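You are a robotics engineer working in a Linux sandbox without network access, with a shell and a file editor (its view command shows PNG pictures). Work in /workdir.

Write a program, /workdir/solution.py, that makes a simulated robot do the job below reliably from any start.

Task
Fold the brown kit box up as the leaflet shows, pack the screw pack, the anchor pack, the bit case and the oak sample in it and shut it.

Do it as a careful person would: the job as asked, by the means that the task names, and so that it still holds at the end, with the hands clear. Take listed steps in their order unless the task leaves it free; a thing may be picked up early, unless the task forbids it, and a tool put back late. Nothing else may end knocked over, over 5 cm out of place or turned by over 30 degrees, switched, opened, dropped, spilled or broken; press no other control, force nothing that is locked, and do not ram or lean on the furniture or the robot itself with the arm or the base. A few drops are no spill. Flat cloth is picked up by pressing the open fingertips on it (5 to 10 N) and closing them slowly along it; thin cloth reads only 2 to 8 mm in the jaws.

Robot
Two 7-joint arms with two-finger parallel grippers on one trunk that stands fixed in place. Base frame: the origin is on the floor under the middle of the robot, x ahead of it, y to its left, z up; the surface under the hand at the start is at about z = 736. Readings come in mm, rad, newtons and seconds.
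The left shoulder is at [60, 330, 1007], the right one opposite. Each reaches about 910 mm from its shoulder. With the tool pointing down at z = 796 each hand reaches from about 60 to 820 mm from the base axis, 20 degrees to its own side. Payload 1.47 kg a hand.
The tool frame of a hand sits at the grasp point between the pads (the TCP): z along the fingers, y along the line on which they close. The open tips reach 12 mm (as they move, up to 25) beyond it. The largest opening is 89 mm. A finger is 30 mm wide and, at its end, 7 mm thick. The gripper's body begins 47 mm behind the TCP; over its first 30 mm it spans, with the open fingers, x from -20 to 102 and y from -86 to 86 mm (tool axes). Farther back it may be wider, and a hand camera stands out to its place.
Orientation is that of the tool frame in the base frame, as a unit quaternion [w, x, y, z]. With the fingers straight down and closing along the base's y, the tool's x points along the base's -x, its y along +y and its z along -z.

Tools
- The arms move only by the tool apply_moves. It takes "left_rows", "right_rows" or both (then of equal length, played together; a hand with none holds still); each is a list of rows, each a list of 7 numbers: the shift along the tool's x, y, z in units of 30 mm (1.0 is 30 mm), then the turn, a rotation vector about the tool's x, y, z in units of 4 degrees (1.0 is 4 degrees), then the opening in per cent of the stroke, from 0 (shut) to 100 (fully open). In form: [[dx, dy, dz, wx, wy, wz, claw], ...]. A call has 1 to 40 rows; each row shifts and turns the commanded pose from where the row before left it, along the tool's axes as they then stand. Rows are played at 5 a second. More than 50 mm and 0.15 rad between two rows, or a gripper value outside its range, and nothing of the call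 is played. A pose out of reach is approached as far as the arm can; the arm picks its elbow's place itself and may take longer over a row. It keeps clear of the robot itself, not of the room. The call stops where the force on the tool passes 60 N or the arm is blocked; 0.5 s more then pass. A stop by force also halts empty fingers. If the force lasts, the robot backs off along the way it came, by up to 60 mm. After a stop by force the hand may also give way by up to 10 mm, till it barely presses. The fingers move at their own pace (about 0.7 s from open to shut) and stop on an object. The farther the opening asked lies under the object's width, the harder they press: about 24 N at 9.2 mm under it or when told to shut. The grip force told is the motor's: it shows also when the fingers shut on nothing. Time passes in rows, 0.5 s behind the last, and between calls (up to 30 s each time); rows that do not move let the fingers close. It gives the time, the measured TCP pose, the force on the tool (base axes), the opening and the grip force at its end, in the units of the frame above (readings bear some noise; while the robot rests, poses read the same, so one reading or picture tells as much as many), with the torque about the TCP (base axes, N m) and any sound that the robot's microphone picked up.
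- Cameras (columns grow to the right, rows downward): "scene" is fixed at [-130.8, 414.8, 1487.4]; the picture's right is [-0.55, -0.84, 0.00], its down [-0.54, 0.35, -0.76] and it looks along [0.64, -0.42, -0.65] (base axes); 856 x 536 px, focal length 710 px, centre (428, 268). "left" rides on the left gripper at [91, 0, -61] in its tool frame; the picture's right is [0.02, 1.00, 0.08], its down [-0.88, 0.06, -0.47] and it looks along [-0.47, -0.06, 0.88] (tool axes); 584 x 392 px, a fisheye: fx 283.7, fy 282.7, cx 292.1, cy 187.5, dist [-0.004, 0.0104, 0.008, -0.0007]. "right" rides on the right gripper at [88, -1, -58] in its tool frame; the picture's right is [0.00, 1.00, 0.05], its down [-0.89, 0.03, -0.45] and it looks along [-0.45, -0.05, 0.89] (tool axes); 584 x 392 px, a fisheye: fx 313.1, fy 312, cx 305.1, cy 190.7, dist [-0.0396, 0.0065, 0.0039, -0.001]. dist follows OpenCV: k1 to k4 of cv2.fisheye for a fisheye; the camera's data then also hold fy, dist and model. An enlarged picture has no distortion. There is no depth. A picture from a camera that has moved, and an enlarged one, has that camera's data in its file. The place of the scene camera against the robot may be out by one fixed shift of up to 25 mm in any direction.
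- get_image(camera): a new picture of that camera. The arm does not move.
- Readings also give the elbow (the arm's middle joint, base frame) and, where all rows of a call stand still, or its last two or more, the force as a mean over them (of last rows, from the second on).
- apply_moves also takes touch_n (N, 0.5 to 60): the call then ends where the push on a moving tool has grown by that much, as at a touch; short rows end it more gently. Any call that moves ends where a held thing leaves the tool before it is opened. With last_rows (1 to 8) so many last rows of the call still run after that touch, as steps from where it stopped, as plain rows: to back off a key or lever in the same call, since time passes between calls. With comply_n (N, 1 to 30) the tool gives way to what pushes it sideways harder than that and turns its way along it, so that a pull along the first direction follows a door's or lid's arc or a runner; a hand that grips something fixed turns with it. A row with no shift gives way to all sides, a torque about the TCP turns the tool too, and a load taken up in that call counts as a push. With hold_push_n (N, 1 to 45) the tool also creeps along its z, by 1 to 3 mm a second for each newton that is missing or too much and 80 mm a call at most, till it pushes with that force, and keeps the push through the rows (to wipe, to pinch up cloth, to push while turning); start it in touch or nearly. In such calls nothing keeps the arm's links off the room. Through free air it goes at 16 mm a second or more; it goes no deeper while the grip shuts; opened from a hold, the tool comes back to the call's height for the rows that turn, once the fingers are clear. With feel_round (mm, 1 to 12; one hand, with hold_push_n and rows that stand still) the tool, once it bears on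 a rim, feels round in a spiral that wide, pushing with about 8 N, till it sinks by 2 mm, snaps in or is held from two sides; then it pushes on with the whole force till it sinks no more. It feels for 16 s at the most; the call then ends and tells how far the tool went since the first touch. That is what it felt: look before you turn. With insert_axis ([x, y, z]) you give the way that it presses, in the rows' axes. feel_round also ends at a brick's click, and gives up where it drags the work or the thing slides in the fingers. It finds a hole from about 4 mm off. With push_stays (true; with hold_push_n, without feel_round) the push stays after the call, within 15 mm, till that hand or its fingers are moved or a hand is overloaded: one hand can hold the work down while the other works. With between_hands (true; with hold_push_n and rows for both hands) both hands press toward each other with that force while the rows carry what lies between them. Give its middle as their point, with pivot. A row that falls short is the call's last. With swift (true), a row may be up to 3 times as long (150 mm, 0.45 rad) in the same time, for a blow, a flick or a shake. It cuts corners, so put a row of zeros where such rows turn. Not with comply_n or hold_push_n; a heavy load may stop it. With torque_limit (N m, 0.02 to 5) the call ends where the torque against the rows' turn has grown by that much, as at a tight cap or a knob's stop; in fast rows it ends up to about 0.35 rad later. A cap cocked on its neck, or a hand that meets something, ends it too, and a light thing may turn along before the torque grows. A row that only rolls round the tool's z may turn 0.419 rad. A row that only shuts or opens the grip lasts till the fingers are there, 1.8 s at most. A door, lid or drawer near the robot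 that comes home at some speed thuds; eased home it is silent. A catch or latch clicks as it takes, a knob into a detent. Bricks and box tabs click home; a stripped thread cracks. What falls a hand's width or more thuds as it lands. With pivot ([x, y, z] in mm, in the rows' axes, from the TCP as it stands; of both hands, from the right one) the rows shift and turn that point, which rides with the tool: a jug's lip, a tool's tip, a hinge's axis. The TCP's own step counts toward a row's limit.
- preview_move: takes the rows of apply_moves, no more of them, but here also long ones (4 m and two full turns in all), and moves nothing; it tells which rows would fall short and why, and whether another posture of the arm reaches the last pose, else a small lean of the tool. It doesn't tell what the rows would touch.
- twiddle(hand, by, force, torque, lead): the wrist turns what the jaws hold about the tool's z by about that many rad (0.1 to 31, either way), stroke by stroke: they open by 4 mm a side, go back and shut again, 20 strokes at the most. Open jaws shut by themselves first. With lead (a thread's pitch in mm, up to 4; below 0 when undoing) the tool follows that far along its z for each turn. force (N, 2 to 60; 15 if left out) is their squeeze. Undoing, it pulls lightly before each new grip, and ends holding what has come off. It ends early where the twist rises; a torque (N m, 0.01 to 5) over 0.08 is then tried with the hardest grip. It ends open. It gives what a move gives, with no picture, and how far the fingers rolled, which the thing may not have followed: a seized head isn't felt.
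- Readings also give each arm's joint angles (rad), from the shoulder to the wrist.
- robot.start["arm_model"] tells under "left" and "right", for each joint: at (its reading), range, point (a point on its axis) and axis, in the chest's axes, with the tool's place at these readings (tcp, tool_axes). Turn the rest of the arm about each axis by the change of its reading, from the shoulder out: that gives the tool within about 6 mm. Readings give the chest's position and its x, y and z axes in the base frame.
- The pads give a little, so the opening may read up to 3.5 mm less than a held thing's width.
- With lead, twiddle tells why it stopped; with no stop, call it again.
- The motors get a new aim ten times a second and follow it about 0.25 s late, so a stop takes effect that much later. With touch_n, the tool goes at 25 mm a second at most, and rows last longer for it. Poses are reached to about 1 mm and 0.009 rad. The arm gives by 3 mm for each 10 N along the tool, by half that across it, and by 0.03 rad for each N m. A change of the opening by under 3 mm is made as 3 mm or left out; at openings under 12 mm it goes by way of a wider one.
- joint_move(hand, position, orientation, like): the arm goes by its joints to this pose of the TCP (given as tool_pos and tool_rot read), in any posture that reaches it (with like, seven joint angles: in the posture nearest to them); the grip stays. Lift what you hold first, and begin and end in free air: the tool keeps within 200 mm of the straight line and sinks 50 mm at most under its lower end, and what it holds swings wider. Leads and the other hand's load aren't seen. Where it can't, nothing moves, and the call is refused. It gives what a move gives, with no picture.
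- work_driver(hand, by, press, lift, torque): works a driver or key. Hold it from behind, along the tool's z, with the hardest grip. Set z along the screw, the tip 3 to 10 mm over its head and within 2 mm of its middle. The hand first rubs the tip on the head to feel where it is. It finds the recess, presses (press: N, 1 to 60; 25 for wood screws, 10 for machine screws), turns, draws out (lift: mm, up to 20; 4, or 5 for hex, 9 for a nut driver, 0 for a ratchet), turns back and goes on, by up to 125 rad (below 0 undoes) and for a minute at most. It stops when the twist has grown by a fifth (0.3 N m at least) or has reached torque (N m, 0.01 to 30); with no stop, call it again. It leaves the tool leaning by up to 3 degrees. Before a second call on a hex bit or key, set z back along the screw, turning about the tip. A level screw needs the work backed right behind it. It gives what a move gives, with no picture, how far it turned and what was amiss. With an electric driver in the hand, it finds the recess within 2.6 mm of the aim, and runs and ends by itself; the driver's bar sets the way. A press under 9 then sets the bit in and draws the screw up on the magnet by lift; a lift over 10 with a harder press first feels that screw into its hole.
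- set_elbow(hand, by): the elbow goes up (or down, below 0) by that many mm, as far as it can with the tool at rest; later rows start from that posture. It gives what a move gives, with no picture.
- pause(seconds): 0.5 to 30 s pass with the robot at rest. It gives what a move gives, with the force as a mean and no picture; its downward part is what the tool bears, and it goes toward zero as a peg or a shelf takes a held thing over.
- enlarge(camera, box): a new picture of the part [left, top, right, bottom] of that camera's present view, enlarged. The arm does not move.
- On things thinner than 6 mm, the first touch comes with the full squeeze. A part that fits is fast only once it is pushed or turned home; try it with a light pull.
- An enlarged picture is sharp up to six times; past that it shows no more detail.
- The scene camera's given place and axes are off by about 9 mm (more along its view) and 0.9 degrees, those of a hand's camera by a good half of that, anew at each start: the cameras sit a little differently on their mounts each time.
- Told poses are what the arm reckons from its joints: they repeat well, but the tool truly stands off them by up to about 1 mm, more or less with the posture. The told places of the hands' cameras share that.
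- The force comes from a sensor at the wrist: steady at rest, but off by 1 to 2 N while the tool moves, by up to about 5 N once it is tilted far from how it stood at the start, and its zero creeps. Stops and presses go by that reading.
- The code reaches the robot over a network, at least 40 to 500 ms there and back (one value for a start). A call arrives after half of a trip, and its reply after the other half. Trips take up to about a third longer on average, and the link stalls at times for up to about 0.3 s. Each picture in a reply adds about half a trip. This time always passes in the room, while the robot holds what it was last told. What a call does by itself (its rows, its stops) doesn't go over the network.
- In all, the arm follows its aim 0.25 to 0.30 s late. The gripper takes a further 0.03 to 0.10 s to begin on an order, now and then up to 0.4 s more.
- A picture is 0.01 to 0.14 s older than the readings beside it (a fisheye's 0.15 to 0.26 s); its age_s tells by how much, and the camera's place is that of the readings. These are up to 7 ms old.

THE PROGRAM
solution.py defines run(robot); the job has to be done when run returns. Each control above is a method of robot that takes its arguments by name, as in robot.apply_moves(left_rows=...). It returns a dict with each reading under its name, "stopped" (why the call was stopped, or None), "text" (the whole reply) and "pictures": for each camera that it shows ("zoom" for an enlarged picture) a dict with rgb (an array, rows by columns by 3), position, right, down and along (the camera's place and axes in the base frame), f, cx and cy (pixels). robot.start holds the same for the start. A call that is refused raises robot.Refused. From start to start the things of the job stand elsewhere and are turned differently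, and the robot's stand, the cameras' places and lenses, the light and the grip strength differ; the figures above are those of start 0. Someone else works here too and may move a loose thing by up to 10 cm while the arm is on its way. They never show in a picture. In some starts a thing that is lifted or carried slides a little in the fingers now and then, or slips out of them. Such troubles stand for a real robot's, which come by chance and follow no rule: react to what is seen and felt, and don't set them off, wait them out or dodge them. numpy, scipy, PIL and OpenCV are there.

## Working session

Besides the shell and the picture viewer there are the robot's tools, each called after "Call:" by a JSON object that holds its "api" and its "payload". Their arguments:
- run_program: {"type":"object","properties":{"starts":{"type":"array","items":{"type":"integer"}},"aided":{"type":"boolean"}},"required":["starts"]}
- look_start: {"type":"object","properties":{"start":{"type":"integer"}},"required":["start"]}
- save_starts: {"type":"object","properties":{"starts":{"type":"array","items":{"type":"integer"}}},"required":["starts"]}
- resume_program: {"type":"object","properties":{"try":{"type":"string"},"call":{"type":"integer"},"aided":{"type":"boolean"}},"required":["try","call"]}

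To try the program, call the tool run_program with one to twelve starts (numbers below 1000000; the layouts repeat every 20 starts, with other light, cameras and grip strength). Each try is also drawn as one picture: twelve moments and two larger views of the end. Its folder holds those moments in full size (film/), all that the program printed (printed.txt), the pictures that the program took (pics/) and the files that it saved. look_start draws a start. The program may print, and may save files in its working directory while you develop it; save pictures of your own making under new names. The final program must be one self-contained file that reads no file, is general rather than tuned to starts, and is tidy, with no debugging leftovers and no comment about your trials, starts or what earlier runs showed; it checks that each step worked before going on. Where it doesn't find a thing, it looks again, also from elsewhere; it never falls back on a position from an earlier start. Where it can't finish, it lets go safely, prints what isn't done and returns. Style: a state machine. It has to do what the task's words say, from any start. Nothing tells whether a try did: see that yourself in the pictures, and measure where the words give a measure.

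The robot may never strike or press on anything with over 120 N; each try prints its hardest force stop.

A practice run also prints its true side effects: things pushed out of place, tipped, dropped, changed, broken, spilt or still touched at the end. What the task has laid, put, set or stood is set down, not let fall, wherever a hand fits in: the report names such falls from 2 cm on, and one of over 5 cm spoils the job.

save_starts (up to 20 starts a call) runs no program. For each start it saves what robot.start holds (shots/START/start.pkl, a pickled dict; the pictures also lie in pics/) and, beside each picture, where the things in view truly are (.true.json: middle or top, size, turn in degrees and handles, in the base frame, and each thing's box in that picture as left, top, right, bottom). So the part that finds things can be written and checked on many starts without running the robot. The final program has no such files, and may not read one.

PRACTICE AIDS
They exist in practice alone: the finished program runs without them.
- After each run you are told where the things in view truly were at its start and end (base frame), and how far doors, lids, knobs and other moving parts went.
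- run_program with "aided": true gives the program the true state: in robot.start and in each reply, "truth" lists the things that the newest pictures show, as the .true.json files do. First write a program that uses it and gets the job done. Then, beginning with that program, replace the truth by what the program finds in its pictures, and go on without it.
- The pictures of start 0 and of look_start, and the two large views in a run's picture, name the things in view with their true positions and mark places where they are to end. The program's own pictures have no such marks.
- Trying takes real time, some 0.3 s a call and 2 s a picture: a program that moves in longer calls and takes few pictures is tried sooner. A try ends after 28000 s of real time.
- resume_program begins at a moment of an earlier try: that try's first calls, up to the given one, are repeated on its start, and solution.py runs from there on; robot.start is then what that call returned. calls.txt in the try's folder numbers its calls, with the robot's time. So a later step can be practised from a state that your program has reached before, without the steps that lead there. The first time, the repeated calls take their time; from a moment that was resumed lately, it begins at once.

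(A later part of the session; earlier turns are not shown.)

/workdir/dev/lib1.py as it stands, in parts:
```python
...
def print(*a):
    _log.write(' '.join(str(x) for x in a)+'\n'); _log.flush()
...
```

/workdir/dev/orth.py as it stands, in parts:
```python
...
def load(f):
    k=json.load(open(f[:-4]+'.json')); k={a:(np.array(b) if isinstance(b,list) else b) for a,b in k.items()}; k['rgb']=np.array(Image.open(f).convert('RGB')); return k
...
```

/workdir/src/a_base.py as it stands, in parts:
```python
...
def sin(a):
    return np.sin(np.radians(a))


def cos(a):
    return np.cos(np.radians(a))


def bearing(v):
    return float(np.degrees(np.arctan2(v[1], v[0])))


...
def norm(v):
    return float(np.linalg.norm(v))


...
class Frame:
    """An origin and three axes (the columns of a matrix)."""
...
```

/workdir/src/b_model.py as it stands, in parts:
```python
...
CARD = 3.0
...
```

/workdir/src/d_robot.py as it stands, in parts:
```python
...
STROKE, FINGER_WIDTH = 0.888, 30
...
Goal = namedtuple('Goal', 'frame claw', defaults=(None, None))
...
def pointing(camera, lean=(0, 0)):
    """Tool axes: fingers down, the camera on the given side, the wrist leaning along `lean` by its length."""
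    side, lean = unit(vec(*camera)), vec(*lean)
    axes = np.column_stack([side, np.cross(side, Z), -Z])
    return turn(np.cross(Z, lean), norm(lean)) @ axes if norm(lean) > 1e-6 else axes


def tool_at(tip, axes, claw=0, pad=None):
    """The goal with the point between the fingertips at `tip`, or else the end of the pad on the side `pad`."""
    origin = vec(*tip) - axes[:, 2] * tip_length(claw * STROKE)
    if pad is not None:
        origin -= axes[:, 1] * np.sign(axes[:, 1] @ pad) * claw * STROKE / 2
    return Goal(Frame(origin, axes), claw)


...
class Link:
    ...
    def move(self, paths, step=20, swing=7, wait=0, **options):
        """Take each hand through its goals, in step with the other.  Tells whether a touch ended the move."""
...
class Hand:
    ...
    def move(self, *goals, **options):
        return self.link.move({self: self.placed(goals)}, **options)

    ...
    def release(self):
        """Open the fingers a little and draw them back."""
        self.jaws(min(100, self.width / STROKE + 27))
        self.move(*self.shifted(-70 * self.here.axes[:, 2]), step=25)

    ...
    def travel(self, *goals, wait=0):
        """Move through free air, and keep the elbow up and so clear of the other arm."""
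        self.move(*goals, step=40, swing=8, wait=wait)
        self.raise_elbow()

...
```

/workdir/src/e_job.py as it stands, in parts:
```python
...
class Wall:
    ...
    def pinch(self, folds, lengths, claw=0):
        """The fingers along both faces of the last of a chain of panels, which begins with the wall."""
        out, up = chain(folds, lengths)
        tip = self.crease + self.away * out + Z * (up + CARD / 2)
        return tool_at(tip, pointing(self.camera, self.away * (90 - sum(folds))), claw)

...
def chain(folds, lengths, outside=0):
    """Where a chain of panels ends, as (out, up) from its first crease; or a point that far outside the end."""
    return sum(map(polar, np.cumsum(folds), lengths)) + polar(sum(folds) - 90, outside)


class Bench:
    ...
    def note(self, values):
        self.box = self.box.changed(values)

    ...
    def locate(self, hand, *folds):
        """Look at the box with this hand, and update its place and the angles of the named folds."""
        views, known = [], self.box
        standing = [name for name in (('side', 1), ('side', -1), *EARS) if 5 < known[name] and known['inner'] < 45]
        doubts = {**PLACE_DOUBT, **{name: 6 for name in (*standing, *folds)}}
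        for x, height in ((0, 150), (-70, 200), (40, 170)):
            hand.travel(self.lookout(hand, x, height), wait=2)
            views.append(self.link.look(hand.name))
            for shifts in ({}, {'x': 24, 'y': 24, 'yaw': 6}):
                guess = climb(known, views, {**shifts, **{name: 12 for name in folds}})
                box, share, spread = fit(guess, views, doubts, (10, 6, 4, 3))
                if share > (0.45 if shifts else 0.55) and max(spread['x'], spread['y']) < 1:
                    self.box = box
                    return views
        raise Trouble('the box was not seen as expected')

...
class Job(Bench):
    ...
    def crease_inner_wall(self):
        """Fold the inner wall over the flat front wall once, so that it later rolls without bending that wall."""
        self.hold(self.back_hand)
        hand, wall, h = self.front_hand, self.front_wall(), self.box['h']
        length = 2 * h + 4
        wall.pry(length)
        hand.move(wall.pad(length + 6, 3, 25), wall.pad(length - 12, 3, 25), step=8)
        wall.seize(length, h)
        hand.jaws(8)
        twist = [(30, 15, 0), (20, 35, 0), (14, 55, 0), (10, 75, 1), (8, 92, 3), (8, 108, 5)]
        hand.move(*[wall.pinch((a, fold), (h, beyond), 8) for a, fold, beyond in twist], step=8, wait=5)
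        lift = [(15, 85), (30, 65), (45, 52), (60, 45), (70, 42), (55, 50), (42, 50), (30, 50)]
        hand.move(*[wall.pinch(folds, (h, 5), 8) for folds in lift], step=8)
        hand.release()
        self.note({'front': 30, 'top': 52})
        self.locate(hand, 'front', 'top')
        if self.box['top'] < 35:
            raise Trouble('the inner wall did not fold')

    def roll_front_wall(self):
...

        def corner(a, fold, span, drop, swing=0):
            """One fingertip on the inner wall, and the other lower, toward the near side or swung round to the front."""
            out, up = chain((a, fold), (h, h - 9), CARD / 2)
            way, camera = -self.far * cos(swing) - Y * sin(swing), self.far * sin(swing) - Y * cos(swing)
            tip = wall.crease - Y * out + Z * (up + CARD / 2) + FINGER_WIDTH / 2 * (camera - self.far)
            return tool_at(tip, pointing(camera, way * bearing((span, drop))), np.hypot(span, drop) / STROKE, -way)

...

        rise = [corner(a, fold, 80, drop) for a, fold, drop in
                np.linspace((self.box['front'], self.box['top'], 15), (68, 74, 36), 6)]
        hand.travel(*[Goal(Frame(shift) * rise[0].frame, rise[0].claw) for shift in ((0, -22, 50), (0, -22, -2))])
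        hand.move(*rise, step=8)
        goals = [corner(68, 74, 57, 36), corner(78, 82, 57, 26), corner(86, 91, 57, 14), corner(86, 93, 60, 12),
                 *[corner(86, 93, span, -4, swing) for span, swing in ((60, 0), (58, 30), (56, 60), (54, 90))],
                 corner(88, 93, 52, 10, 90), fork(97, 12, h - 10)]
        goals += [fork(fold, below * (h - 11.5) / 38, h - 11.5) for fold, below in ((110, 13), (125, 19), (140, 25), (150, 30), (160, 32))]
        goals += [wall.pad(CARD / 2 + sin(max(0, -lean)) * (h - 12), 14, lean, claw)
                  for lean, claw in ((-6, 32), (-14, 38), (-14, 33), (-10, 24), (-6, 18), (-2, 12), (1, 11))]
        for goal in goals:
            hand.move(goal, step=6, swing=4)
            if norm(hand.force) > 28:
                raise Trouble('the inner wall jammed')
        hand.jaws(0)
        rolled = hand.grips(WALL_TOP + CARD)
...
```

```bash
cd /workdir && dev/s . . 150 | sed -n '/== roll/,$p' | grep -v "elbow\|get_image"
```

```text
== roll_front_wall call 167 t 335 
168 let_go:2 B [5.7 51.2 34.6] f[0 0 0] w32 fw=30 lbe=89 ls=72 rbe=89 rfe=80 rs=73 wt=47 E[1 0 -1]-0 
169 let_go:2 B [-0.1 125.4 150.6] f[0 0 0] w0 lfe=77 E[1 0 -1]-0 
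170 grip_wall:3 B [-104.9 9.9 113.3] f[0 0 0] w58 E[1 0 -1]-0 
171 grip_wall:4 B [-106.8 8.3 17.8] f[0 0 0] w18 ls=77 E[4 0 -1]-0 
172 grip_wall:5 B [-106.3 8.7 18.4] f[1 0 1] w3 fw=14 ls=89 E[1 0 -1]-0 
173 roll_front_wall:7 B [-107. 8.2 17.7] f[6 4 13] w3 E[0 0 -1]-0 
174 locate:6 F [-0.5 -124.9 149.9] f[0 1 0] w0 E[0 0 -1]-0 
 fit share 0.54 sp 0.36 at [502.1 83.5 181.3] s+=75 s-=92 e++=89 e-+=89 e+-=82 e--=82 front=14 top=46
 fit share 0.40 sp 1.23 at [501.7 91.7 181.4] s+=75 s-=91 e++=88 e-+=89 e+-=81 e--=82 front=17 top=49
176 locate:6 F [69.9 -125.6 200.1] f[0 0 0] w0 E[0 0 -1]-0 
 fit share 0.62 sp 0.27 at [501.8 83.5 181.2] s+=75 s-=92 e++=89 e-+=89 e+-=81 e--=82 front=13 top=49
178 roll_front_wall:24 F [91.3 -190.2 43.8] f[0 0 0] w82 E[0 0 -1]-0 
179 roll_front_wall:25 F [91.3 -79.4 62.7] f[0 -1 2] w88 fw=53 iw=7 lfe=87 wt=83 E[0 0 -1]-0 
180 roll_front_wall:33 F [80.2 -79.9 61.2] f[2 0 2] w68 el104 rfe=86 rs=88 wt=85 E[0 0 -1]-0 
181 roll_front_wall:33 F [78.5 -64.2 58. ] f[0 -2 2] w63 fw=62 rfe=88 rs=90 wt=90 E[0 0 -1]-0 
182 roll_front_wall:33 F [79.9 -52.2 51.9] f[1 -1 3] w59 fw=68 iw=11 lfe=89 wt=95 E[-1 1 -1]-0 
183 roll_front_wall:33 F [80.7 -52.7 52.8] f[1 0 4] w62 E[-1 1 -1]-0 
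184 roll_front_wall:33 F [80.6 -52.5 60.8] f[-1 0 5] w60 E[-1 1 -1]-0 
185 roll_front_wall:33 F [68.5 -64.8 59.6] f[-1 1 5] w59 el-52 E[-1 1 -1]-0 
186 roll_front_wall:33 F [53.1 -69.5 59.1] f[0 2 5] w57 el-68 E[-1 1 -1]-0 
187 roll_front_wall:33 F [37.1 -66.2 58. ] f[1 0 3] w55 el-89 wt=97 E[-1 1 -1]-0 
188 roll_front_wall:33 F [36.1 -63.8 53.4] f[2 -2 7] w56 el-106 fw=80 iw=3 rfe=100 wt=95 E[-1 1 -1]-0 
189 roll_front_wall:33 F [35.5 -57.6 48.7] f[1 -3 8] w49 el-112 fw=90 iw=5 rfe=109 wt=89 E[-1 1 -1]-0 
190 roll_front_wall:33 F [35.3 -53.5 47.6] f[4 3 17] w47 el-98 iw=9 rs=92 E[-1 1 -1]-0 
191 roll_front_wall:33 F [35.2 -52.3 46. ] f[8 13 36] w46 el-95 iw=18 wt=85 E[-1 1 -1]-0 
!! TROUBLE roll_front_wall the inner wall jammed
== END call 193 t 375 E[-1 1 -1]-0 fw=90 iw=20 lbe=89 lfe=89 ls=89 rbe=89 rfe=107 rs=92 wt=85
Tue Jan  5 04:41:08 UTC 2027
```

```bash
cd /workdir && python3 - <<'E'
p='src/e_job.py'; s=open(p).read()
a=s.index("        lift = [(15, 85)"); b=s.index("        self.locate(hand, 'front', 'top')\n        if self.box['top'] < 35")
s=s[:a]+'''        lift = [(15, 85), (30, 65), (45, 52), (60, 45), (75, 40), (92, 35)]
        hand.move(*[wall.pinch(folds, (h, 5), 8) for folds in lift], step=8, wait=15)
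        hand.move(*[wall.pinch(folds, (h, 5), 8) for folds in ((75, 45), (60, 50), (47, 50))], step=8)
        hand.release()
        self.note({'front': 46, 'top': 46})
'''+s[b:]
a=s.index("        def corner(a, fold"); b=s.index("        goals += [fork(fold, below")
s=s[:a]+'''        def corner(a, fold, span, swing=-15):
            """One fingertip on the inner wall, and the other lower, toward the near side or swung round to the front."""
            out, up = chain((a, fold), (h, h - 14), CARD / 2)
            way, camera = -self.far * cos(swing) - Y * sin(swing), self.far * sin(swing) - Y * cos(swing)
            tip = wall.crease - Y * out + Z * (up + CARD / 2) + FINGER_WIDTH / 2 * (camera - self.far)
            jaws = span, tip[2] - (h - 10)
            return tool_at(tip, pointing(camera, way * bearing(jaws)), min(100, norm(jaws) / STROKE), -way)

        def fork(fold, below, beyond):
            """One pad `below` the front wall's top and the other `beyond` it."""
            return wall.fork(h - below, (90, 90, fold - 90), (h, 6, beyond - 6))

        rise = [corner(a, fold, 79) for a, fold in np.linspace((self.box['front'], self.box['top']), (62, 62), 4)]
        hand.travel(*[Goal(Frame(shift) * rise[0].frame, rise[0].claw) for shift in ((0, -22, 50), (0, -22, 0))])
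        hand.move(*rise, step=8)
        goals = [corner(a, fold, 58.5) for a, fold in ((62, 62), (78, 73), (91, 82), (91, 89))]
        goals += [corner(91, 89, span, swing) for span, swing in ((66, 0), (77, 25), (77, 45), (h + 3, 70), (h - 6, 90))]
        goals += [fork(97, 12, h - 14)]
'''+s[b:]
s=s.replace("if share > (0.45 if shifts else 0.55) and","if share > (0.45 if shifts else 0.5) and")
open(p,'w').write(s)
E
dev/b from=052_start100:crease_inner_wall
```

```text
resume runs/052_start100 call 146
```

Call:
{"api": "resume_program", "payload": {"try": "052_start100", "call": 146, "aided": true}}

```text
start 100: the program ran to its end; ended at 517 s after 121 calls; force stops 0; side effects: none; picture: runs/055_start100/film.png
truly, at the start (base frame, mm): brown kit box middle [477.0, 32.0, 738.0], turned 141.0 degrees; screw pack middle [778.0, -273.0, 745.0], turned 60.0 degrees; brown kit box inside top [476.0, 31.0, 739.0], turned 141.0 degrees; anchor pack middle [453.0, 421.0, 746.0], turned -161.0 degrees; bit case middle [550.0, 312.0, 746.0], turned 163.0 degrees; oak sample middle [588.0, -276.0, 745.0], turned -9.0 degrees; brown kit box left lid wing middle [439.0, -208.0, 738.0], turned to 0.0 degrees (shut 90.0, open 0.0); brown kit box left back ear middle [513.0, -134.0, 738.0], turned to 0.0 degrees (shut 90.0, open 0.0); brown kit box back wall middle [410.0, -50.0, 738.0], turned to -0.0 degrees (shut 90.0, open 0.0); brown kit box lid middle [346.0, -127.0, 738.0], turned to -0.0 degrees (shut 90.0, open 0.0); brown kit box left side middle [580.0, -53.0, 738.0], turned to 0.0 degrees (shut 90.0, open 0.0); brown kit box lid flap middle [285.0, -202.0, 738.0], turned to 0.0 degrees (shut 90.0, open 0.0); brown kit box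 right lid wing middle [249.0, -52.0, 738.0], turned to 0.0 degrees (shut 90.0, open 0.0); brown kit box right front ear middle [442.0, 198.0, 738.0], turned to -0.0 degrees (shut 90.0, open 0.0); brown kit box right back ear middle [308.0, 35.0, 738.0], turned to 0.0 degrees (shut 90.0, open 0.0); brown kit box right side middle [374.0, 116.0, 738.0], turned to 0.0 degrees (shut 90.0, open 0.0)
truly, at the end (base frame, mm): brown kit box middle [441.0, 73.0, 738.0], turned -178.0 degrees; screw pack middle [778.0, -273.0, 745.0], turned 60.0 degrees; brown kit box inside top [441.0, 72.0, 739.0], turned -178.0 degrees; anchor pack middle [453.0, 421.0, 746.0], turned -161.0 degrees; bit case middle [550.0, 312.0, 746.0], turned 163.0 degrees; oak sample middle [611.0, -282.0, 745.0], turned -28.0 degrees; brown kit box wall top middle [438.0, 149.0, 792.0], turned to 87.9 degrees (shut 90.0, open 0.0); brown kit box lid flap middle [450.0, -170.0, 881.0], turned to 44.1 degrees (shut 90.0, open 0.0); brown kit box front wall middle [438.0, 153.0, 765.0], turned to 89.5 degrees (shut 90.0, open 0.0); brown kit box inner wall middle [438.0, 145.0, 765.0], turned to 91.3 degrees (shut 90.0, open 0.0); brown kit box left front ear middle [514.0, 152.0, 765.0], turned to 89.6 degrees (shut 90.0, open 0.0); brown kit box lid middle [448.0, -107.0, 814.0], turned to -0.0 degrees (shut 90.0, open 0.0); brown kit box left side middle [547.0, 77.0, 765.0], turned to 89.9 degrees (shut 90.0, open 0.0); brown kit box right side middle [334.0, 69.0, 765.0], turned to 89.2 degrees (shut 90.0, open 0.0); brown kit box right lid wing middle [347.0, -101.0, 833.0], turned to 94.4 degrees (shut 90.0, open 0.0); brown kit box left lid wing middle [548.0, -94.0, 833.0], turned to 93.1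 degrees (shut 90.0, open 0.0)
truly, parts that move: brown kit box left lid wing turns from 90 (shut) to 0 (open) degrees: 0 at the start, 0 to 170.4 on the way, 93.1 at the end; brown kit box left back ear turns from 90 (shut) to 0 (open) degrees: 0 at the start, 0 to 88.8 on the way, 88.5 at the end; brown kit box back wall turns from 90 (shut) to 0 (open) degrees: -0 at the start, -0 to 53.1 on the way, 51.8 at the end; brown kit box lid turns from 90 (shut) to 0 (open) degrees: -0 at the start, -0.7 to 13.2 on the way, -0 at the end; brown kit box left side turns from 90 (shut) to 0 (open) degrees: 0 at the start, 0 to 90.4 on the way, 89.9 at the end; brown kit box lid flap turns from 90 (shut) to 0 (open) degrees: 0 at the start, -0.3 to 88 on the way, 44.1 at the end; brown kit box right lid wing turns from 90 (shut) to 0 (open) degrees: 0 at the start, -0.6 to 172 on the way, 94.4 at the end; brown kit box right front ear turns from 90 (shut) to 0 (open) degrees: -0 at the start, -0 to 151.3 on the way, 89.6 at the end
```

```bash
cd /workdir && dev/s . . 150 | sed -n '/seize:5/,$p' | grep -v "elbow\|get_image"
```

```text
160 seize:5 F [-0.3 -120.8 35.8] f[1 -2 0] w3 fw=40 iw=0 wt=0 E[-2 -1 -1]0 
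161 crease_inner_wall:8 F [-0.8 -120.3 35.8] f[-1 -1 -3] w7 fw=38 wt=2 E[-2 -2 -1]0 
162 crease_inner_wall:10 F [-0.5 -131.3 16.6] f[0 -2 4] w7 fw=14 iw=10 wt=90 E[-2 -2 -1]0 
163 crease_inner_wall:12 F [2.2 -73.3 56.4] f[0 -2 2] w8 fw=92 iw=-1 lfe=104 ls=72 rfe=104 wt=43 E[-3 -2 -1]0 
164 crease_inner_wall:13 F [-0.8 -114.6 44.8] f[0 1 0] w6 fw=49 lfe=77 rfe=80 wt=47 E[-3 -2 -1]0 
165 release:2 F [-1.5 -114.1 45. ] f[0 1 0] w30 E[-3 -2 -1]0 
166 release:3 F [-0.2 -105.7 114.6] f[0 1 0] w30 E[-3 -2 -1]0 
167 locate:6 F [-0.7 -125.6 150. ] f[0 0 0] w0 E[-3 -2 -1]0 
 fit share 0.36 sp 0.84 at [500.4 80. 181.2] s+=76 s-=74 e++=88 e-+=88 e+-=81 e--=82 front=47 top=49
 fit share 0.36 sp 0.84 at [500.4 80. 181.2] s+=76 s-=74 e++=88 e-+=88 e+-=81 e--=82 front=47 top=49
169 locate:6 F [69.7 -124.2 200.3] f[0 0 0] w0 E[-3 -2 -1]0 
 fit share 0.48 sp 0.65 at [500.5 81.3 181.3] s+=75 s-=75 e++=88 e-+=91 e+-=81 e--=82 front=49 top=48
 fit share 0.48 sp 0.65 at [500.5 81.3 181.3] s+=75 s-=75 e++=88 e-+=91 e+-=81 e--=82 front=49 top=48
== roll_front_wall call 170 t 342 E[0 -2 -1]-0 fw=49 iw=-1 lbe=89 lfe=77 ls=72 rbe=89 rfe=80 rs=74 wt=47
171 let_go:2 B [6. 49.2 33.4] f[0 0 0] w32 E[0 -2 -1]-0 
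172 let_go:2 B [0.9 124.4 150.3] f[0 0 0] w0 E[0 -2 -1]-0 
173 grip_wall:3 B [-106.7 10. 115.2] f[0 0 0] w58 E[0 -2 -1]-0 
174 grip_wall:4 B [-106. 8.8 16. ] f[0 0 0] w18 ls=78 E[3 -2 -1]-0 
175 grip_wall:5 B [-106.8 9.5 16.4] f[0 0 0] w3 fw=46 lfe=87 ls=90 E[-1 -2 -1]-0 
176 roll_front_wall:7 B [-107.3 9.1 16.3] f[6 4 13] w3 E[-2 -2 -1]-0 
177 locate:6 F [-0.1 -125.6 150. ] f[0 1 0] w0 E[-2 -2 -1]-0 
 fit share 0.38 sp 0.77 at [502.6 79.9 181.4] s+=75 s-=91 e++=88 e-+=91 e+-=81 e--=82 front=45 top=49
 fit share 0.38 sp 0.77 at [502.6 79.9 181.4] s+=75 s-=91 e++=88 e-+=91 e+-=81 e--=82 front=45 top=49
179 locate:6 F [70.3 -125.1 199.7] f[0 0 0] w0 E[-2 -2 -1]-0 
 fit share 0.53 sp 0.52 at [502.3 83.5 181.4] s+=75 s-=92 e++=89 e-+=91 e+-=80 e--=82 front=48 top=48
181 roll_front_wall:24 F [92.8 -140.3 63.4] f[0 0 1] w87 el57 E[0 0 -1]-0 
183 roll_front_wall:25 F [92.9 -87.1 64.1] f[0 -1 1] w88 el84 fw=65 iw=1 wt=54 E[0 0 -1]-0 
184 roll_front_wall:33 F [83.7 -89.8 63.1] f[1 -1 1] w71 el130 rfe=87 rs=87 E[-1 0 -1]-0 
185 roll_front_wall:33 F [83.3 -62.6 59.5] f[0 -1 1] w66 el110 fw=82 iw=3 lfe=89 rfe=89 rs=89 wt=64 E[-1 0 -1]-0 
186 roll_front_wall:33 F [83. -45.2 52.3] f[1 -1 2] w60 el53 fw=90 iw=5 wt=78 E[-1 1 -1]-0 
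187 roll_front_wall:33 F [83.2 -45.2 50.8] f[2 -1 2] w60 wt=83 E[-1 1 -1]-0 
188 roll_front_wall:33 F [82.9 -53.6 50.8] f[-2 1 3] w68 E[-1 1 -1]-0 
189 roll_front_wall:33 F [80.1 -68. 50. ] f[0 -1 4] w79 rfe=91 E[-1 1 -1]-0 
190 roll_front_wall:33 F [68.8 -76.2 50.5] f[0 0 3] w79 E[-1 1 -1]-0 
191 roll_front_wall:33 F [46.5 -70. 51. ] f[1 0 2] w59 E[-1 1 -1]-0 
192 roll_front_wall:33 F [36.1 -62.4 49.6] f[0 -1 2] w50 el53 E[-1 1 -1]-0 
193 roll_front_wall:33 F [36.1 -60.2 48.7] f[0 -1 3] w42 el55 iw=7 wt=87 E[-1 1 -1]-0 
194 roll_front_wall:33 F [36. -59.2 43.7] f[0 -1 4] w42 el68 iw=11 wt=94 E[-1 1 -1]-0 
195 roll_front_wall:33 F [35.7 -61. 35.9] f[1 0 7] w40 el72 iw=22 wt=99 E[-1 1 -1]1 
196 roll_front_wall:33 F [35. -63.5 29. ] f[-1 1 1] w34 el76 iw=36 E[-1 1 -1]1 
197 roll_front_wall:33 F [34.9 -63.5 28.9] f[-1 2 4] w34 el76 E[-1 1 -1]1 
198 roll_front_wall:33 F [35.5 -66.4 24.7] f[-3 3 5] w28 el73 iw=46 E[-1 0 -1]-0 
199 roll_front_wall:33 F [36.6 -69. 20.8] f[-1 1 0] w23 el74 iw=59 E[-1 0 -1]-0 
200 roll_front_wall:33 F [36.5 -69.2 20.9] f[0 3 0] w23 el74 wt=97 E[-1 0 -1]-0 
201 roll_front_wall:33 F [35.1 -69.8 13.6] f[0 3 4] w29 el99 iw=61 E[-1 0 -1]-0 
202 roll_front_wall:33 F [34.9 -72.2 13.9] f[0 6 9] w36 el114 E[-1 0 -1]-0 
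203 roll_front_wall:33 F [34.9 -72. 13.5] f[0 9 14] w36 el114 E[-1 0 -1]-0 
204 roll_front_wall:33 F [34.2 -75.6 12.5] f[-4 11 11] w34 el108 iw=66 wt=94 E[-1 -4 -1]-0 
205 roll_front_wall:33 F [35.8 -80.2 11.6] f[-6 7 8] w26 el99 iw=86 wt=81 E[1 -7 -1]-1 
206 roll_front_wall:33 F [36.1 -80.5 11.1] f[-6 4 4] w18 el92 iw=99 wt=72 E[1 -7 -1]-0 
207 roll_front_wall:33 F [38.7 -78.4 11.1] f[-2 0 4] w15 el87 iw=102 E[2 -5 -1]1 
208 roll_front_wall:36 F [39.8 -79.5 11.5] f[-4 -1 0] w9 el88 iw=110 E[2 -4 -1]1 
209 release:2 F [40.3 -79.4 11.8] f[0 1 0] w34 el87 iw=104 wt=76 E[2 -4 -1]1 
210 release:3 F [40. -77.9 81. ] f[0 1 0] w33 el49 iw=102 E[2 -4 -1]1 
== lock_tabs call 211 t 404 E[2 -4 -1]1 fw=90 iw=102 lbe=89 lfe=89 ls=90 rbe=89 rfe=91 rs=89 wt=78
212 lock_tabs:3 F [0.4 -72.5 65.3] f[-1 1 0] w0 el85 E[2 -4 -1]1 
213 lock_tabs:4 F [1. -71.6 57.1] f[0 1 0] w0 el88 iw=100 E[2 -4 -1]1 
214 lock_tabs:6 F [-0.2 -68.4 48.3] f[10 3 24] w0 el93 iw=90 wt=89 E[2 -4 -1]1 REM heard: click, click
215 lock_tabs:7 F [0.6 -71.9 82.7] f[0 1 0] w0 el82 E[1 -5 -1]1 
== raise_back_wall call 215 t 411 E[1 -5 -1]1 fw=90 iw=90 lbe=89 lfe=89 ls=90 rbe=89 rfe=91 rs=89 wt=89
216 release:2 B [-105.7 11.4 7.8] f[0 0 4] w27 E[1 -5 -1]1 
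217 release:3 B [-104.6 41.2 67.6] f[0 0 0] w27 E[1 -5 -1]1 
218 park:2 B [0.6 260.2 250.5] f[0 0 0] w0 E[1 -5 -1]1 
219 locate:6 F [0.1 -124.8 149.8] f[0 1 0] w0 el102 E[1 -5 -1]1 
 fit share 0.54 sp 0.29 at [501. 88.3 182. ] 
222 grip_wall:3 F [0.6 -74.6 109.5] f[0 2 0] w58 el59 E[0 0 -1]0 
224 grip_wall:4 F [-0.2 -76.5 9.9] f[0 1 0] w18 el56 E[0 0 -1]0 
225 grip_wall:5 F [-0.2 -76.5 10.1] f[0 1 0] w10 el56 iw=92 E[0 -1 0]0 
226 raise_back_wall:11 B [0.8 311.8 68.4] f[0 0 0] w89 E[0 -1 0]0 
227 raise_back_wall:12 F [0.3 -79.1 10.6] f[0 1 1] w10 el56 E[1 -3 -1]0 t12 
228 raise_back_wall:13 B [0.1 262.8 68.4] f[0 0 0] w89 E[1 -3 0]0 t12 
229 raise_back_wall:14 F [-0.3 -76.2 10.8] f[0 0 0] w10 el69 lid=7 E[-1 0 0]0 t1 
230 seize:3 B [-0.5 225.9 181.4] f[0 1 -1] w89 lf=2 lid=13 E[0 0 0]0 t2 
231 seize:4 B [-0.5 216.8 116.7] f[0 1 0] w13 lid=10 E[-1 0 0]0 t2 
232 seize:5 B [-0.3 217.8 116.6] f[0 2 0] w3 lf=0 lid=8 E[0 0 0]0 t2 
233 raise_back_wall:16 B [-0.7 58.5 180.3] f[0 1 0] w3 E[0 -1 0]0 t1 
234 raise_back_wall:17 B [0.5 182.2 147.3] f[0 -1 0] w3 lid=5 E[0 0 0]0 
== fold_wings call 234 t 451 E[0 0 0]0 fw=90 iw=92 lbe=89 lf=0 lfe=89 lid=5 ls=90 rbe=89 rfe=91 rs=89 wt=89
235 fold_wings:10 F [0.2 -76.7 10.3] f[0 3 0] w10 el51 B [0.9 182.4 146.9] f[0 -1 0] w3 E[1 0 -1]0 
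236 release:2 F [0.3 -76.2 10.8] f[0 1 0] w34 el52 E[0 3 -1]0 
237 release:3 F [-0.1 -76.2 80.6] f[0 1 0] w34 E[0 3 -1]0 
238 fold_wings:12 F [-0.4 -40.4 140.3] f[0 1 0] w0 bw=52 E[0 3 -1]0 
239 fold_wings:16 F [166.7 180.8 96.4] f[0 0 0] w0 E[0 3 -1]0 
240 fold_wings:18 F [153.5 180.1 96.4] f[3 0 0] w0 E[-3 4 -1]0 
241 fold_wings:19 F [131.9 147.7 117.7] f[5 -1 1] w0 rlw=56 E[-8 6 -1]-1 
242 fold_wings:20 F [90.4 132.2 136.3] f[4 0 -1] w0 rlw=119 E[-5 5 -1]-1 
243 fold_wings:21 F [71.1 154.4 122.2] f[3 -3 2] w0 rlw=172 E[-4 4 -1]0 
244 fold_wings:23 F [118.5 19.9 134.2] f[0 1 0] w0 el-98 rlw=94 E[0 3 -1]0 
245 fold_wings:16 F [-166.9 179.4 96.3] f[-1 0 0] w0 el60 E[0 3 -1]0 
247 fold_wings:18 F [-153.8 178.9 96.4] f[-4 1 -1] w0 E[2 2 -1]0 
248 fold_wings:19 F [-132.4 144.6 117.5] f[-5 0 -2] w0 el61 llw=56 E[6 1 -1]1 
249 fold_wings:20 F [-89.6 133.6 137.6] f[-4 1 0] w0 el70 llw=121 E[5 1 -1]1 
250 fold_wings:21 F [-73.3 153.7 122.9] f[-3 -2 1] w0 el66 bw=48 lid=8 llw=170 E[4 0 -1]0 t1 
251 fold_wings:23 F [-118.8 22.7 132.6] f[0 1 0] w0 el70 bw=52 lid=5 llw=93 E[0 3 -1]0 
== fold_flap call 251 t 490 E[0 3 -1]0 bw=52 fw=90 iw=92 lbe=89 lf=0 lfe=89 lid=5 llw=93 ls=90 rbe=89 rfe=91 rlw=94 rs=89 wt=89
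252 grip_wall:3 F [-0.7 -75.5 108.9] f[0 1 0] w58 E[0 3 -1]0 
253 grip_wall:4 F [-0. -76.2 10.3] f[-1 1 0] w18 el46 E[0 3 -1]0 
254 grip_wall:5 F [0. -75.6 10.8] f[0 3 0] w10 el47 E[0 1 0]0 
255 fold_flap:5 B [0.8 183.5 146. ] f[0 0 0] w13 lid=2 E[0 0 -1]0 
256 fold_flap:6 B [0.1 198.4 170.3] f[0 0 0] w13 E[0 0 -1]0 
257 fold_flap:7 B [-0. 198.7 170.7] f[0 0 0] w3 lf=2 E[0 0 -1]0 
258 fold_flap:8 B [-0.6 237. 126.6] f[1 -1 0] w3 lf=88 E[0 0 -1]0 
259 fold_flap:10 B [0.2 214.6 156.6] f[0 1 1] w3 lf=44 E[0 0 -1]0 
260 release:2 B [0.6 214.3 155.6] f[0 0 0] w27 E[0 0 -1]0 
261 release:3 B [1. 211.4 225.7] f[0 0 0] w27 E[0 0 -1]0 
262 release:2 F [0.2 -76. 11.1] f[-1 1 0] w34 el46 E[0 0 -1]0 
263 release:3 F [0.2 -76.2 81.3] f[-1 1 0] w34 lid=0 E[0 0 -1]0 
264 park:2 B [-0.1 260.2 250.1] f[0 0 0] w0 E[0 0 -1]0 
265 locate:6 F [0.6 -124.6 150. ] f[-1 1 0] w0 el-47 E[0 0 -1]0 
 fit share 0.59 sp 0.22 at [439.3 75.1 181.9] back=37 lid=13 flap=43 w+=103 w-=99
== END call 267 t 516 E[-2 2 -1]0 bw=52 fw=90 iw=92 lbe=89 lf=44 lfe=89 lid=0 llw=93 ls=90 rbe=89 rfe=91 rlw=94 rs=89 wt=89
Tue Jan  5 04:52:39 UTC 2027
```

View /workdir/runs/055_start100/film.png

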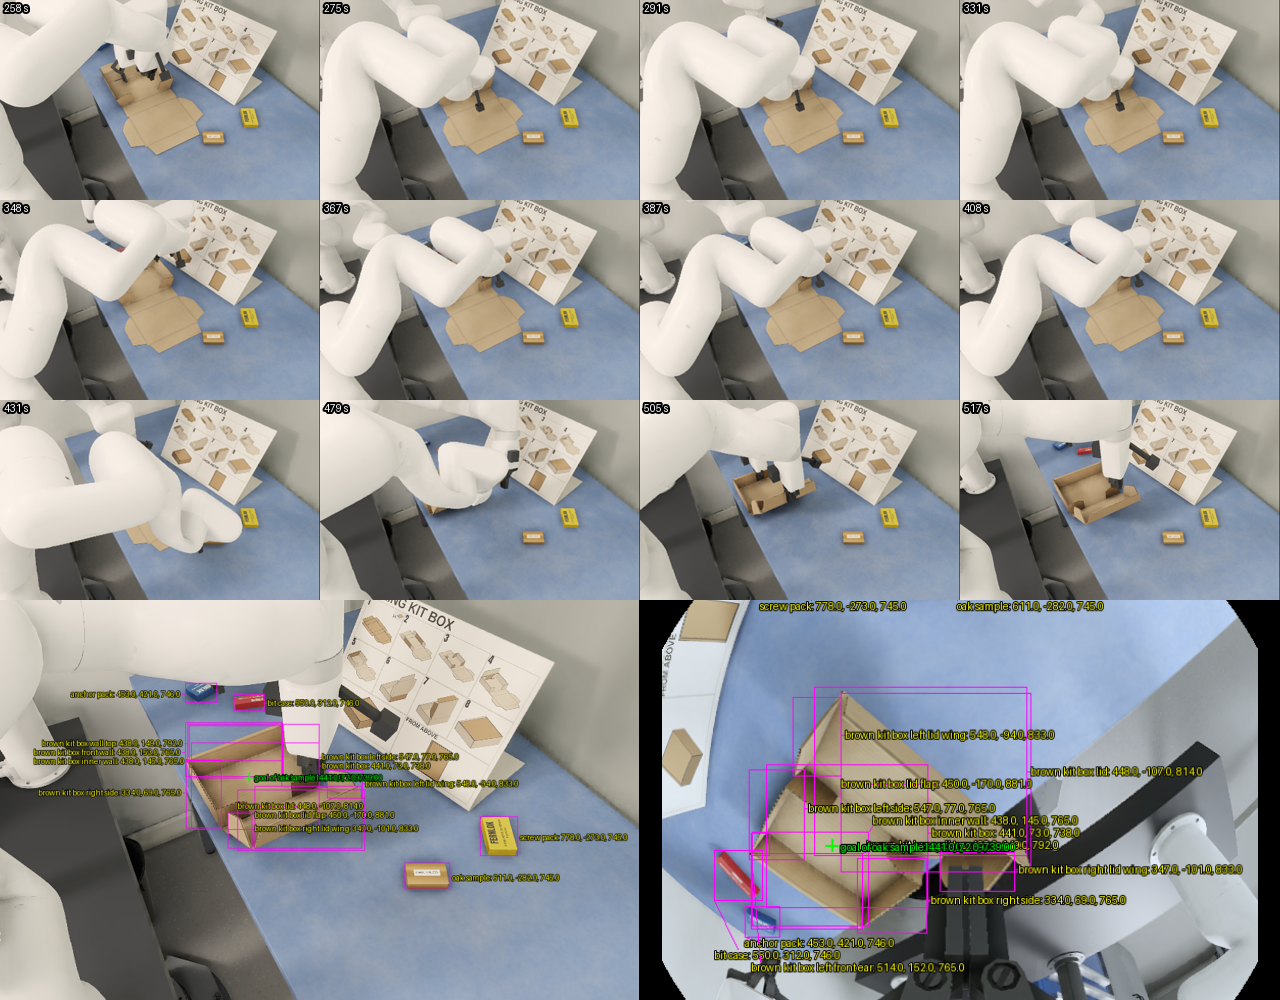

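```bash
cd /workdir; cp -r src /workdir/dev/src_055; ls runs/055_start100/pics; cat runs/042_start148/log.txt | cut -c1-220 | tail -40
```

```text
181_left.json
181_left.png
206_left.json
206_left.png
208_left.json
208_left.png
217_left.json
217_left.png
219_left.json
219_left.png
263_left.json
263_left.png
313_left.json
313_left.png
317 backstop tip [ -0.1 -81.1  34.9] F [-0.1 -0.1  0.2] w 0.0 O [  1.4 202.7] [0.1 0.3 0. ] fw=89 iw=90 lfe=90 llw=93 ls=90 lid=7 lf=43 rlw=92 rs=90 wt=89 box [0. 0. 1.] -177.0 0
319 behind tip [ -0.8 286.7  59.9] F [ 1.5 -0.2  0.8] w 0.0 O [  0.1 -81.7] [-0.1  0.   0.1] fw=89 iw=90 lfe=90 llw=93 ls=90 lid=7 lf=43 rlw=92 rs=90 wt=89 box [0. 0. 1.] -177.0 0
322 60 tip [  0.1 131.6 100.7] F [1.6 0.4 0.2] w 18.0 O [  0.1 -81.8] [-0.  -0.4 -0.3] bw=59 fw=89 iw=90 lfe=90 llw=93 lid=9 lf=43 rbe=90 rlw=92 wt=89 box [0. 2. 8.] -177.0 5
323 78 tip [ 0.3 84.5 96.3] F [1.7 1.  0.7] w 44.7 O [  0.2 -82. ] [ 0.3 -1.   0.1] bw=86 fw=89 iw=90 lbe=89 llw=93 lid=12 lf=43 rbe=90 rlw=92 wt=89 box [0. 2. 7.] -177.0 4
325 88 tip [-1.1 52.4 74.5] F [1.6 3.  1.4] w 62.3 O [ -0.3 -83.2] [ 0.1 -2.4  0. ] bw=90 fw=90 iw=90 lbe=90 llw=93 lid=38 lf=43 rbe=90 rlw=92 rs=90 wt=89 box [-1.  0.  6.] -177.0 4
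326 fork55 tip [ 0.6 45.5 62.3] F [1.9 2.1 1.6] w 71.9 O [ -0.1 -82.6] [-0.3 -1.7 -0.3] bw=90 fw=89 iw=90 lbe=90 llw=93 lid=51 lf=43 rbe=90 rlw=92 rs=90 wt=89 box [-1. -2.  2.] -177.0 0
329 above tip [  0.1 -69.7 154.1] F [ 0.2 -0.6  0.5] w 0.0 O [ 0.7 45.7] [1.3 0.2 1.6] bw=90 iw=90 lbe=90 llw=93 ls=90 lid=46 lf=44 rbe=90 rlw=92 rs=90 wt=89 box [ -1. -16.   1.] -177.0 0
330 (55, 43) tip [  0.  -69.4 132.3] F [-0.2 -0.1  1.1] w 0.0 O [ 0.6 45.6] [1.3 0.  0.4] bw=90 fw=89 iw=90 lbe=90 llw=93 lid=53 lf=51 rbe=90 rlw=92 rs=90 wt=89 box [-1. -5.  1.] -177.0 0
332 (55, 60) tip [  0.  -67.8 124.5] F [-0.1 -0.9  1.1] w 0.0 O [ 0.6 46. ] [1.7 1.  0.6] bw=90 fw=89 iw=90 lbe=90 llw=93 lid=56 lf=52 rbe=90 rlw=92 rs=90 wt=89 box [-1.  0.  1.] -177.0 0
333 (56, 80) tip [  0.1 -63.5 112.3] F [-0.6 -2.6  2.1] w 0.0 O [ 0.2 46.7] [1.5 2.5 0.6] bw=90 fw=89 iw=90 lbe=90 llw=93 lid=57 lf=71 rbe=90 rfe=90 rlw=92 wt=89 box [-1.  1.  1.] -177.0 0
334 (58, 100) tip [ -0.9 -59.5 105. ] F [-0.7 -4.9  3. ] w 0.0 O [-0.1 47.7] [1.7 4.3 0.8] bw=90 fw=89 iw=90 lbe=90 llw=93 lid=59 lf=84 rbe=90 rfe=90 rlw=92 wt=89 box [-2.  2.  1.] -177.0 0
335 (60, 112) tip [ -0.5 -55.1 100.9] F [-1.3 -5.8  3.3] w 0.0 O [-0.2 48.6] [2.2 5.4 1.1] bw=89 fw=89 iw=90 lbe=90 llw=93 lid=61 lf=97 rbe=90 rfe=90 rlw=92 wt=89 box [-1.  3.  1.] -177.0 0
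337 (67, 112) tip [  1.1 -60.6  83.7] F [-0.  -6.2  1. ] w 0.0 O [ 0.1 43.9] [1.3 6.3 0.4] bw=90 fw=89 iw=90 lbe=90 llw=93 lid=66 lf=104 rbe=90 rlw=92 rs=90 wt=89 box [0. 1. 2.] -176.0 0
337  tip [ 0.1 43.9 55.8] F [1.3 6.3 0.4] w 71.6 O [  1.1 -60.6] [-0.  -6.2  1. ] bw=90 fw=89 iw=90 lbe=90 llw=93 lid=66 lf=104 rbe=90 rlw=92 rs=90 wt=89 box [0. 1. 2.] -176.0 0
338 (74, 110) tip [  1.  -64.3  69.9] F [-0.6 -5.6 -0.3] w 0.0 O [-0.2 43.2] [1.7 5.5 1.7] bw=90 fw=89 iw=90 lbe=90 llw=93 lid=72 lf=104 rbe=90 rlw=92 rs=90 wt=89 box [-1.  1.  1.] -176.0 0
338  tip [-0.2 43.2 53.2] F [1.7 5.5 1.7] w 70.8 O [  1.  -64.3] [-0.6 -5.6 -0.3] bw=90 fw=89 iw=90 lbe=90 llw=93 lid=72 lf=104 rbe=90 rlw=92 rs=90 wt=89 box [-1.  1.  1.] -176.0 0
340 (80, 104) tip [  0.  -67.5  56. ] F [ 0.1 -4.5  1.2] w 0.0 O [-0.6 43.1] [0.1 5.1 3.4] bw=90 fw=89 iw=90 lbe=90 llw=93 lid=78 lf=99 rbe=90 rlw=92 rs=90 wt=89 box [-2.  2.  1.] -177.0 0
340  tip [-0.6 43.1 49.9] F [0.1 5.1 3.4] w 70.8 O [  0.  -67.5] [ 0.1 -4.5  1.2] bw=90 fw=89 iw=90 lbe=90 llw=93 lid=78 lf=99 rbe=90 rlw=92 rs=90 wt=89 box [-2.  2.  1.] -177.0 0
  REM ['stopped in row 2 (right hand): the held thing left the tool; the commanded pose is now the measured one']
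342 off tip [  0.1 -92.5  60.8] F [ 0.   0.1 -0.3] w 0.0 O [ 1.4 39.6] [0.4 0.5 0.9] bw=86 fw=89 iw=90 lbe=89 llw=93 lid=82 lf=92 rbe=89 rlw=92 rs=90 wt=89 box [ 1. -5.  1.] -177.0 0
343 85 tip [-0.  42.8 46.6] F [ 0.5 -0.4  2.5] w 69.3 O [  0.1 -92.3] [-0.1  0.2 -0.2] bw=87 fw=89 iw=90 lbe=89 llw=92 lid=86 lf=91 rbe=89 rlw=92 rs=90 wt=89 box [-0. -5.  1.] -176.0 0
344 90 tip [-0.8 45.6 42.2] F [0.1 1.  0.9] w 68.7 O [ -0.  -92.2] [ 0.   0.2 -0.3] bw=87 fw=89 iw=90 lbe=89 llw=92 lid=93 lf=87 rbe=89 rlw=92 rs=90 wt=89 box [-2. -2.  1.] -177.0 0
345 92 tip [ 0.7 42.2 42.1] F [ 0.3 -0.3  1.4] w 69.3 O [ -0.  -92.3] [ 0.   0.1 -0.3] bw=88 fw=89 iw=90 lbe=89 llw=92 lid=93 lf=86 rbe=89 rlw=92 rs=90 wt=89 box [-0. -5.  1.] -177.0 0
353 free tip [  0.8  81.8 141.6] F [0.3 0.1 0. ] w 68.7 O [ -0.  -92.3] [ 0.   0.1 -0.4] bw=88 fw=89 iw=90 llw=92 ls=90 lid=93 lf=86 rbe=89 rlw=92 rs=90 wt=89 box [-0. -4.  1.] -177.0 0
```

```bash
cd /workdir && ls shots | head -30; ls shots/0 shots/0/pics; python3 - <<'E'
import json,glob,numpy as np
for s in range(20):
    T={}
    for f in glob.glob(f'shots/{s}/**/*.true.json',recursive=True):
        j=json.load(open(f)); 
        for t in (j if isinstance(j,list) else j['things']): T[t['name']]=t
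    if s==0: print(T['screw pack']); print(T.get('leaflet'))
    b=T.get('brown kit box inside'); 
    o=f"{s:2d} in{b['size'] if b else None} "
    for n in ('screw pack','anchor pack','bit case','oak sample'):
        t=T.get(n); o+=f" {n[:3]}{[int(v) for v in t['size']]}@{int(t['centre'][0])},{int(t['centre'][1])},{int(t['yaw'])%180}" if t else f' {n[:3]}?'
    l=T.get('leaflet'); o+=f" L{int(l['centre'][0])},{int(l['centre'][1])},{int(l['yaw'])}" if l else ''
    print(o.replace(', ',',').replace('.0',''))
E
```

```text
0
1
10
108
11
12
128
13
14
148
15
16
168
17
18
19
2
20
24
25
28
3
37
4
40
44
48
5
57
6
shots/0:
pics
start.pkl

shots/0/pics:
000_left.json
000_left.png
000_left.true.json
000_right.json
000_right.png
000_right.true.json
000_scene.json
000_scene.png
000_scene.true.json
{'name': 'screw pack', 'centre': [778.0, -273.0, 745.0], 'size': [76.0, 49.0, 18.0], 'yaw': 60.0, 'tilt': 0, 'foot_top_z': [736.0, 754.0], 'box': [60, 237, 90, 270]}
None
 0 in[186,121]  scr[76,49,18]@778,-273,60 anc[71,47,19]@453,421,19 bit[107,27,18]@550,312,163 oak[70,44,18]@588,-276,171
 1 in[187,120]  scr[80,52,19]@786,353,152 anc[64,43,17]@709,-367,114 bit[114,28,16]@467,385,109 oak[70,44,18]@549,-371,131
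 2 in[191,128]  scr[81,52,19]@618,-263,98 anc[63,42,19]@641,471,30 bit[107,27,16]@451,-201,8 oak[70,44,18]@553,408,27
 3 in[181,131]  scr[82,53,17]@857,-294,70 anc[70,46,19]@483,365,145 bit[116,29,16]@580,-437,37 oak[70,44,18]@514,511,24
 4 in[171,112]  scr[77,50,19]@603,-355,177 anc[69,46,19]@503,-345,78 bit[110,27,17]@512,363,66 oak[70,44,18]@887,219,4
 5 in[191,125]  scr[83,53,19]@498,-368,93 anc[70,46,17]@392,409,97 bit[107,27,16]@636,-404,116 oak[70,44,18]@581,394,48
 6 in[196,109]  scr[82,52,17]@453,-406,65 anc[70,47,19]@479,351,166 bit[107,27,18]@378,-266,27 oak[70,44,18]@591,391,23
 7 in[175,121]  scr[82,53,17]@368,461,68 anc[68,45,19]@508,-349,48 bit[115,29,17]@779,-264,161 oak[70,44,18]@351,278,75
 8 in[188,116]  scr[75,48,17]@437,307,26 anc[62,41,19]@544,-363,107 bit[112,28,17]@624,-342,81 oak[70,44,18]@663,338,84
 9 in[177,113]  scr[76,49,18]@568,-360,71 anc[68,45,17]@488,306,123 bit[115,29,17]@734,-392,4 oak[70,44,18]@679,296,69
10 in[195,107]  scr[72,46,18]@511,-420,20 anc[63,42,17]@487,-346,99 bit[106,26,17]@463,323,62 oak[70,44,18]@744,393,161
11 in[173,113]  scr[81,52,19]@346,-322,42 anc[63,42,18]@547,476,59 bit[104,26,18]@476,-296,160 oak[70,44,18]@426,338,169
12 in[195,104]  scr[76,49,17]@438,-348,153 anc[66,44,19]@322,370,129 bit[120,30,17]@649,-270,107 oak[70,44,18]@413,350,94
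13 in[168,132]  scr[75,48,17]@482,463,61 anc[69,46,18]@396,-290,102 bit[115,29,16]@557,-358,82 oak[70,44,18]@589,476,94
14 in[186,117]  scr[79,51,18]@526,-232,19 anc[61,41,19]@606,598,33 bit[106,26,18]@612,-270,109 oak[70,44,18]@389,486,22
15 in[182,120]  scr[75,48,18]@577,429,66 anc[61,41,18]@559,606,2 bit[114,28,18]@357,-214,88 oak[70,44,18]@529,-340,1
16 in[194,115]  scr[76,48,17]@674,-204,66 anc[61,41,18]@637,389,37 bit[117,29,17]@465,-331,174 oak[70,44,18]@522,517,113 L739,119,-78
17 in[191,111]  scr[78,50,18]@633,-189,149 anc[68,45,19]@365,520,13 bit[112,28,16]@411,-159,18 oak[70,44,18]@646,513,158
18 in[186,115]  scr[76,49,19]@611,435,98 anc[70,46,18]@577,-334,127 bit[105,26,18]@733,-324,10 oak[70,44,18]@753,338,110
19 in[178,128]  scr[77,49,18]@589,433,111 anc[64,42,18]@465,-294,95 bit[121,30,16]@363,-195,153 oak[70,44,18]@589,560,90
```

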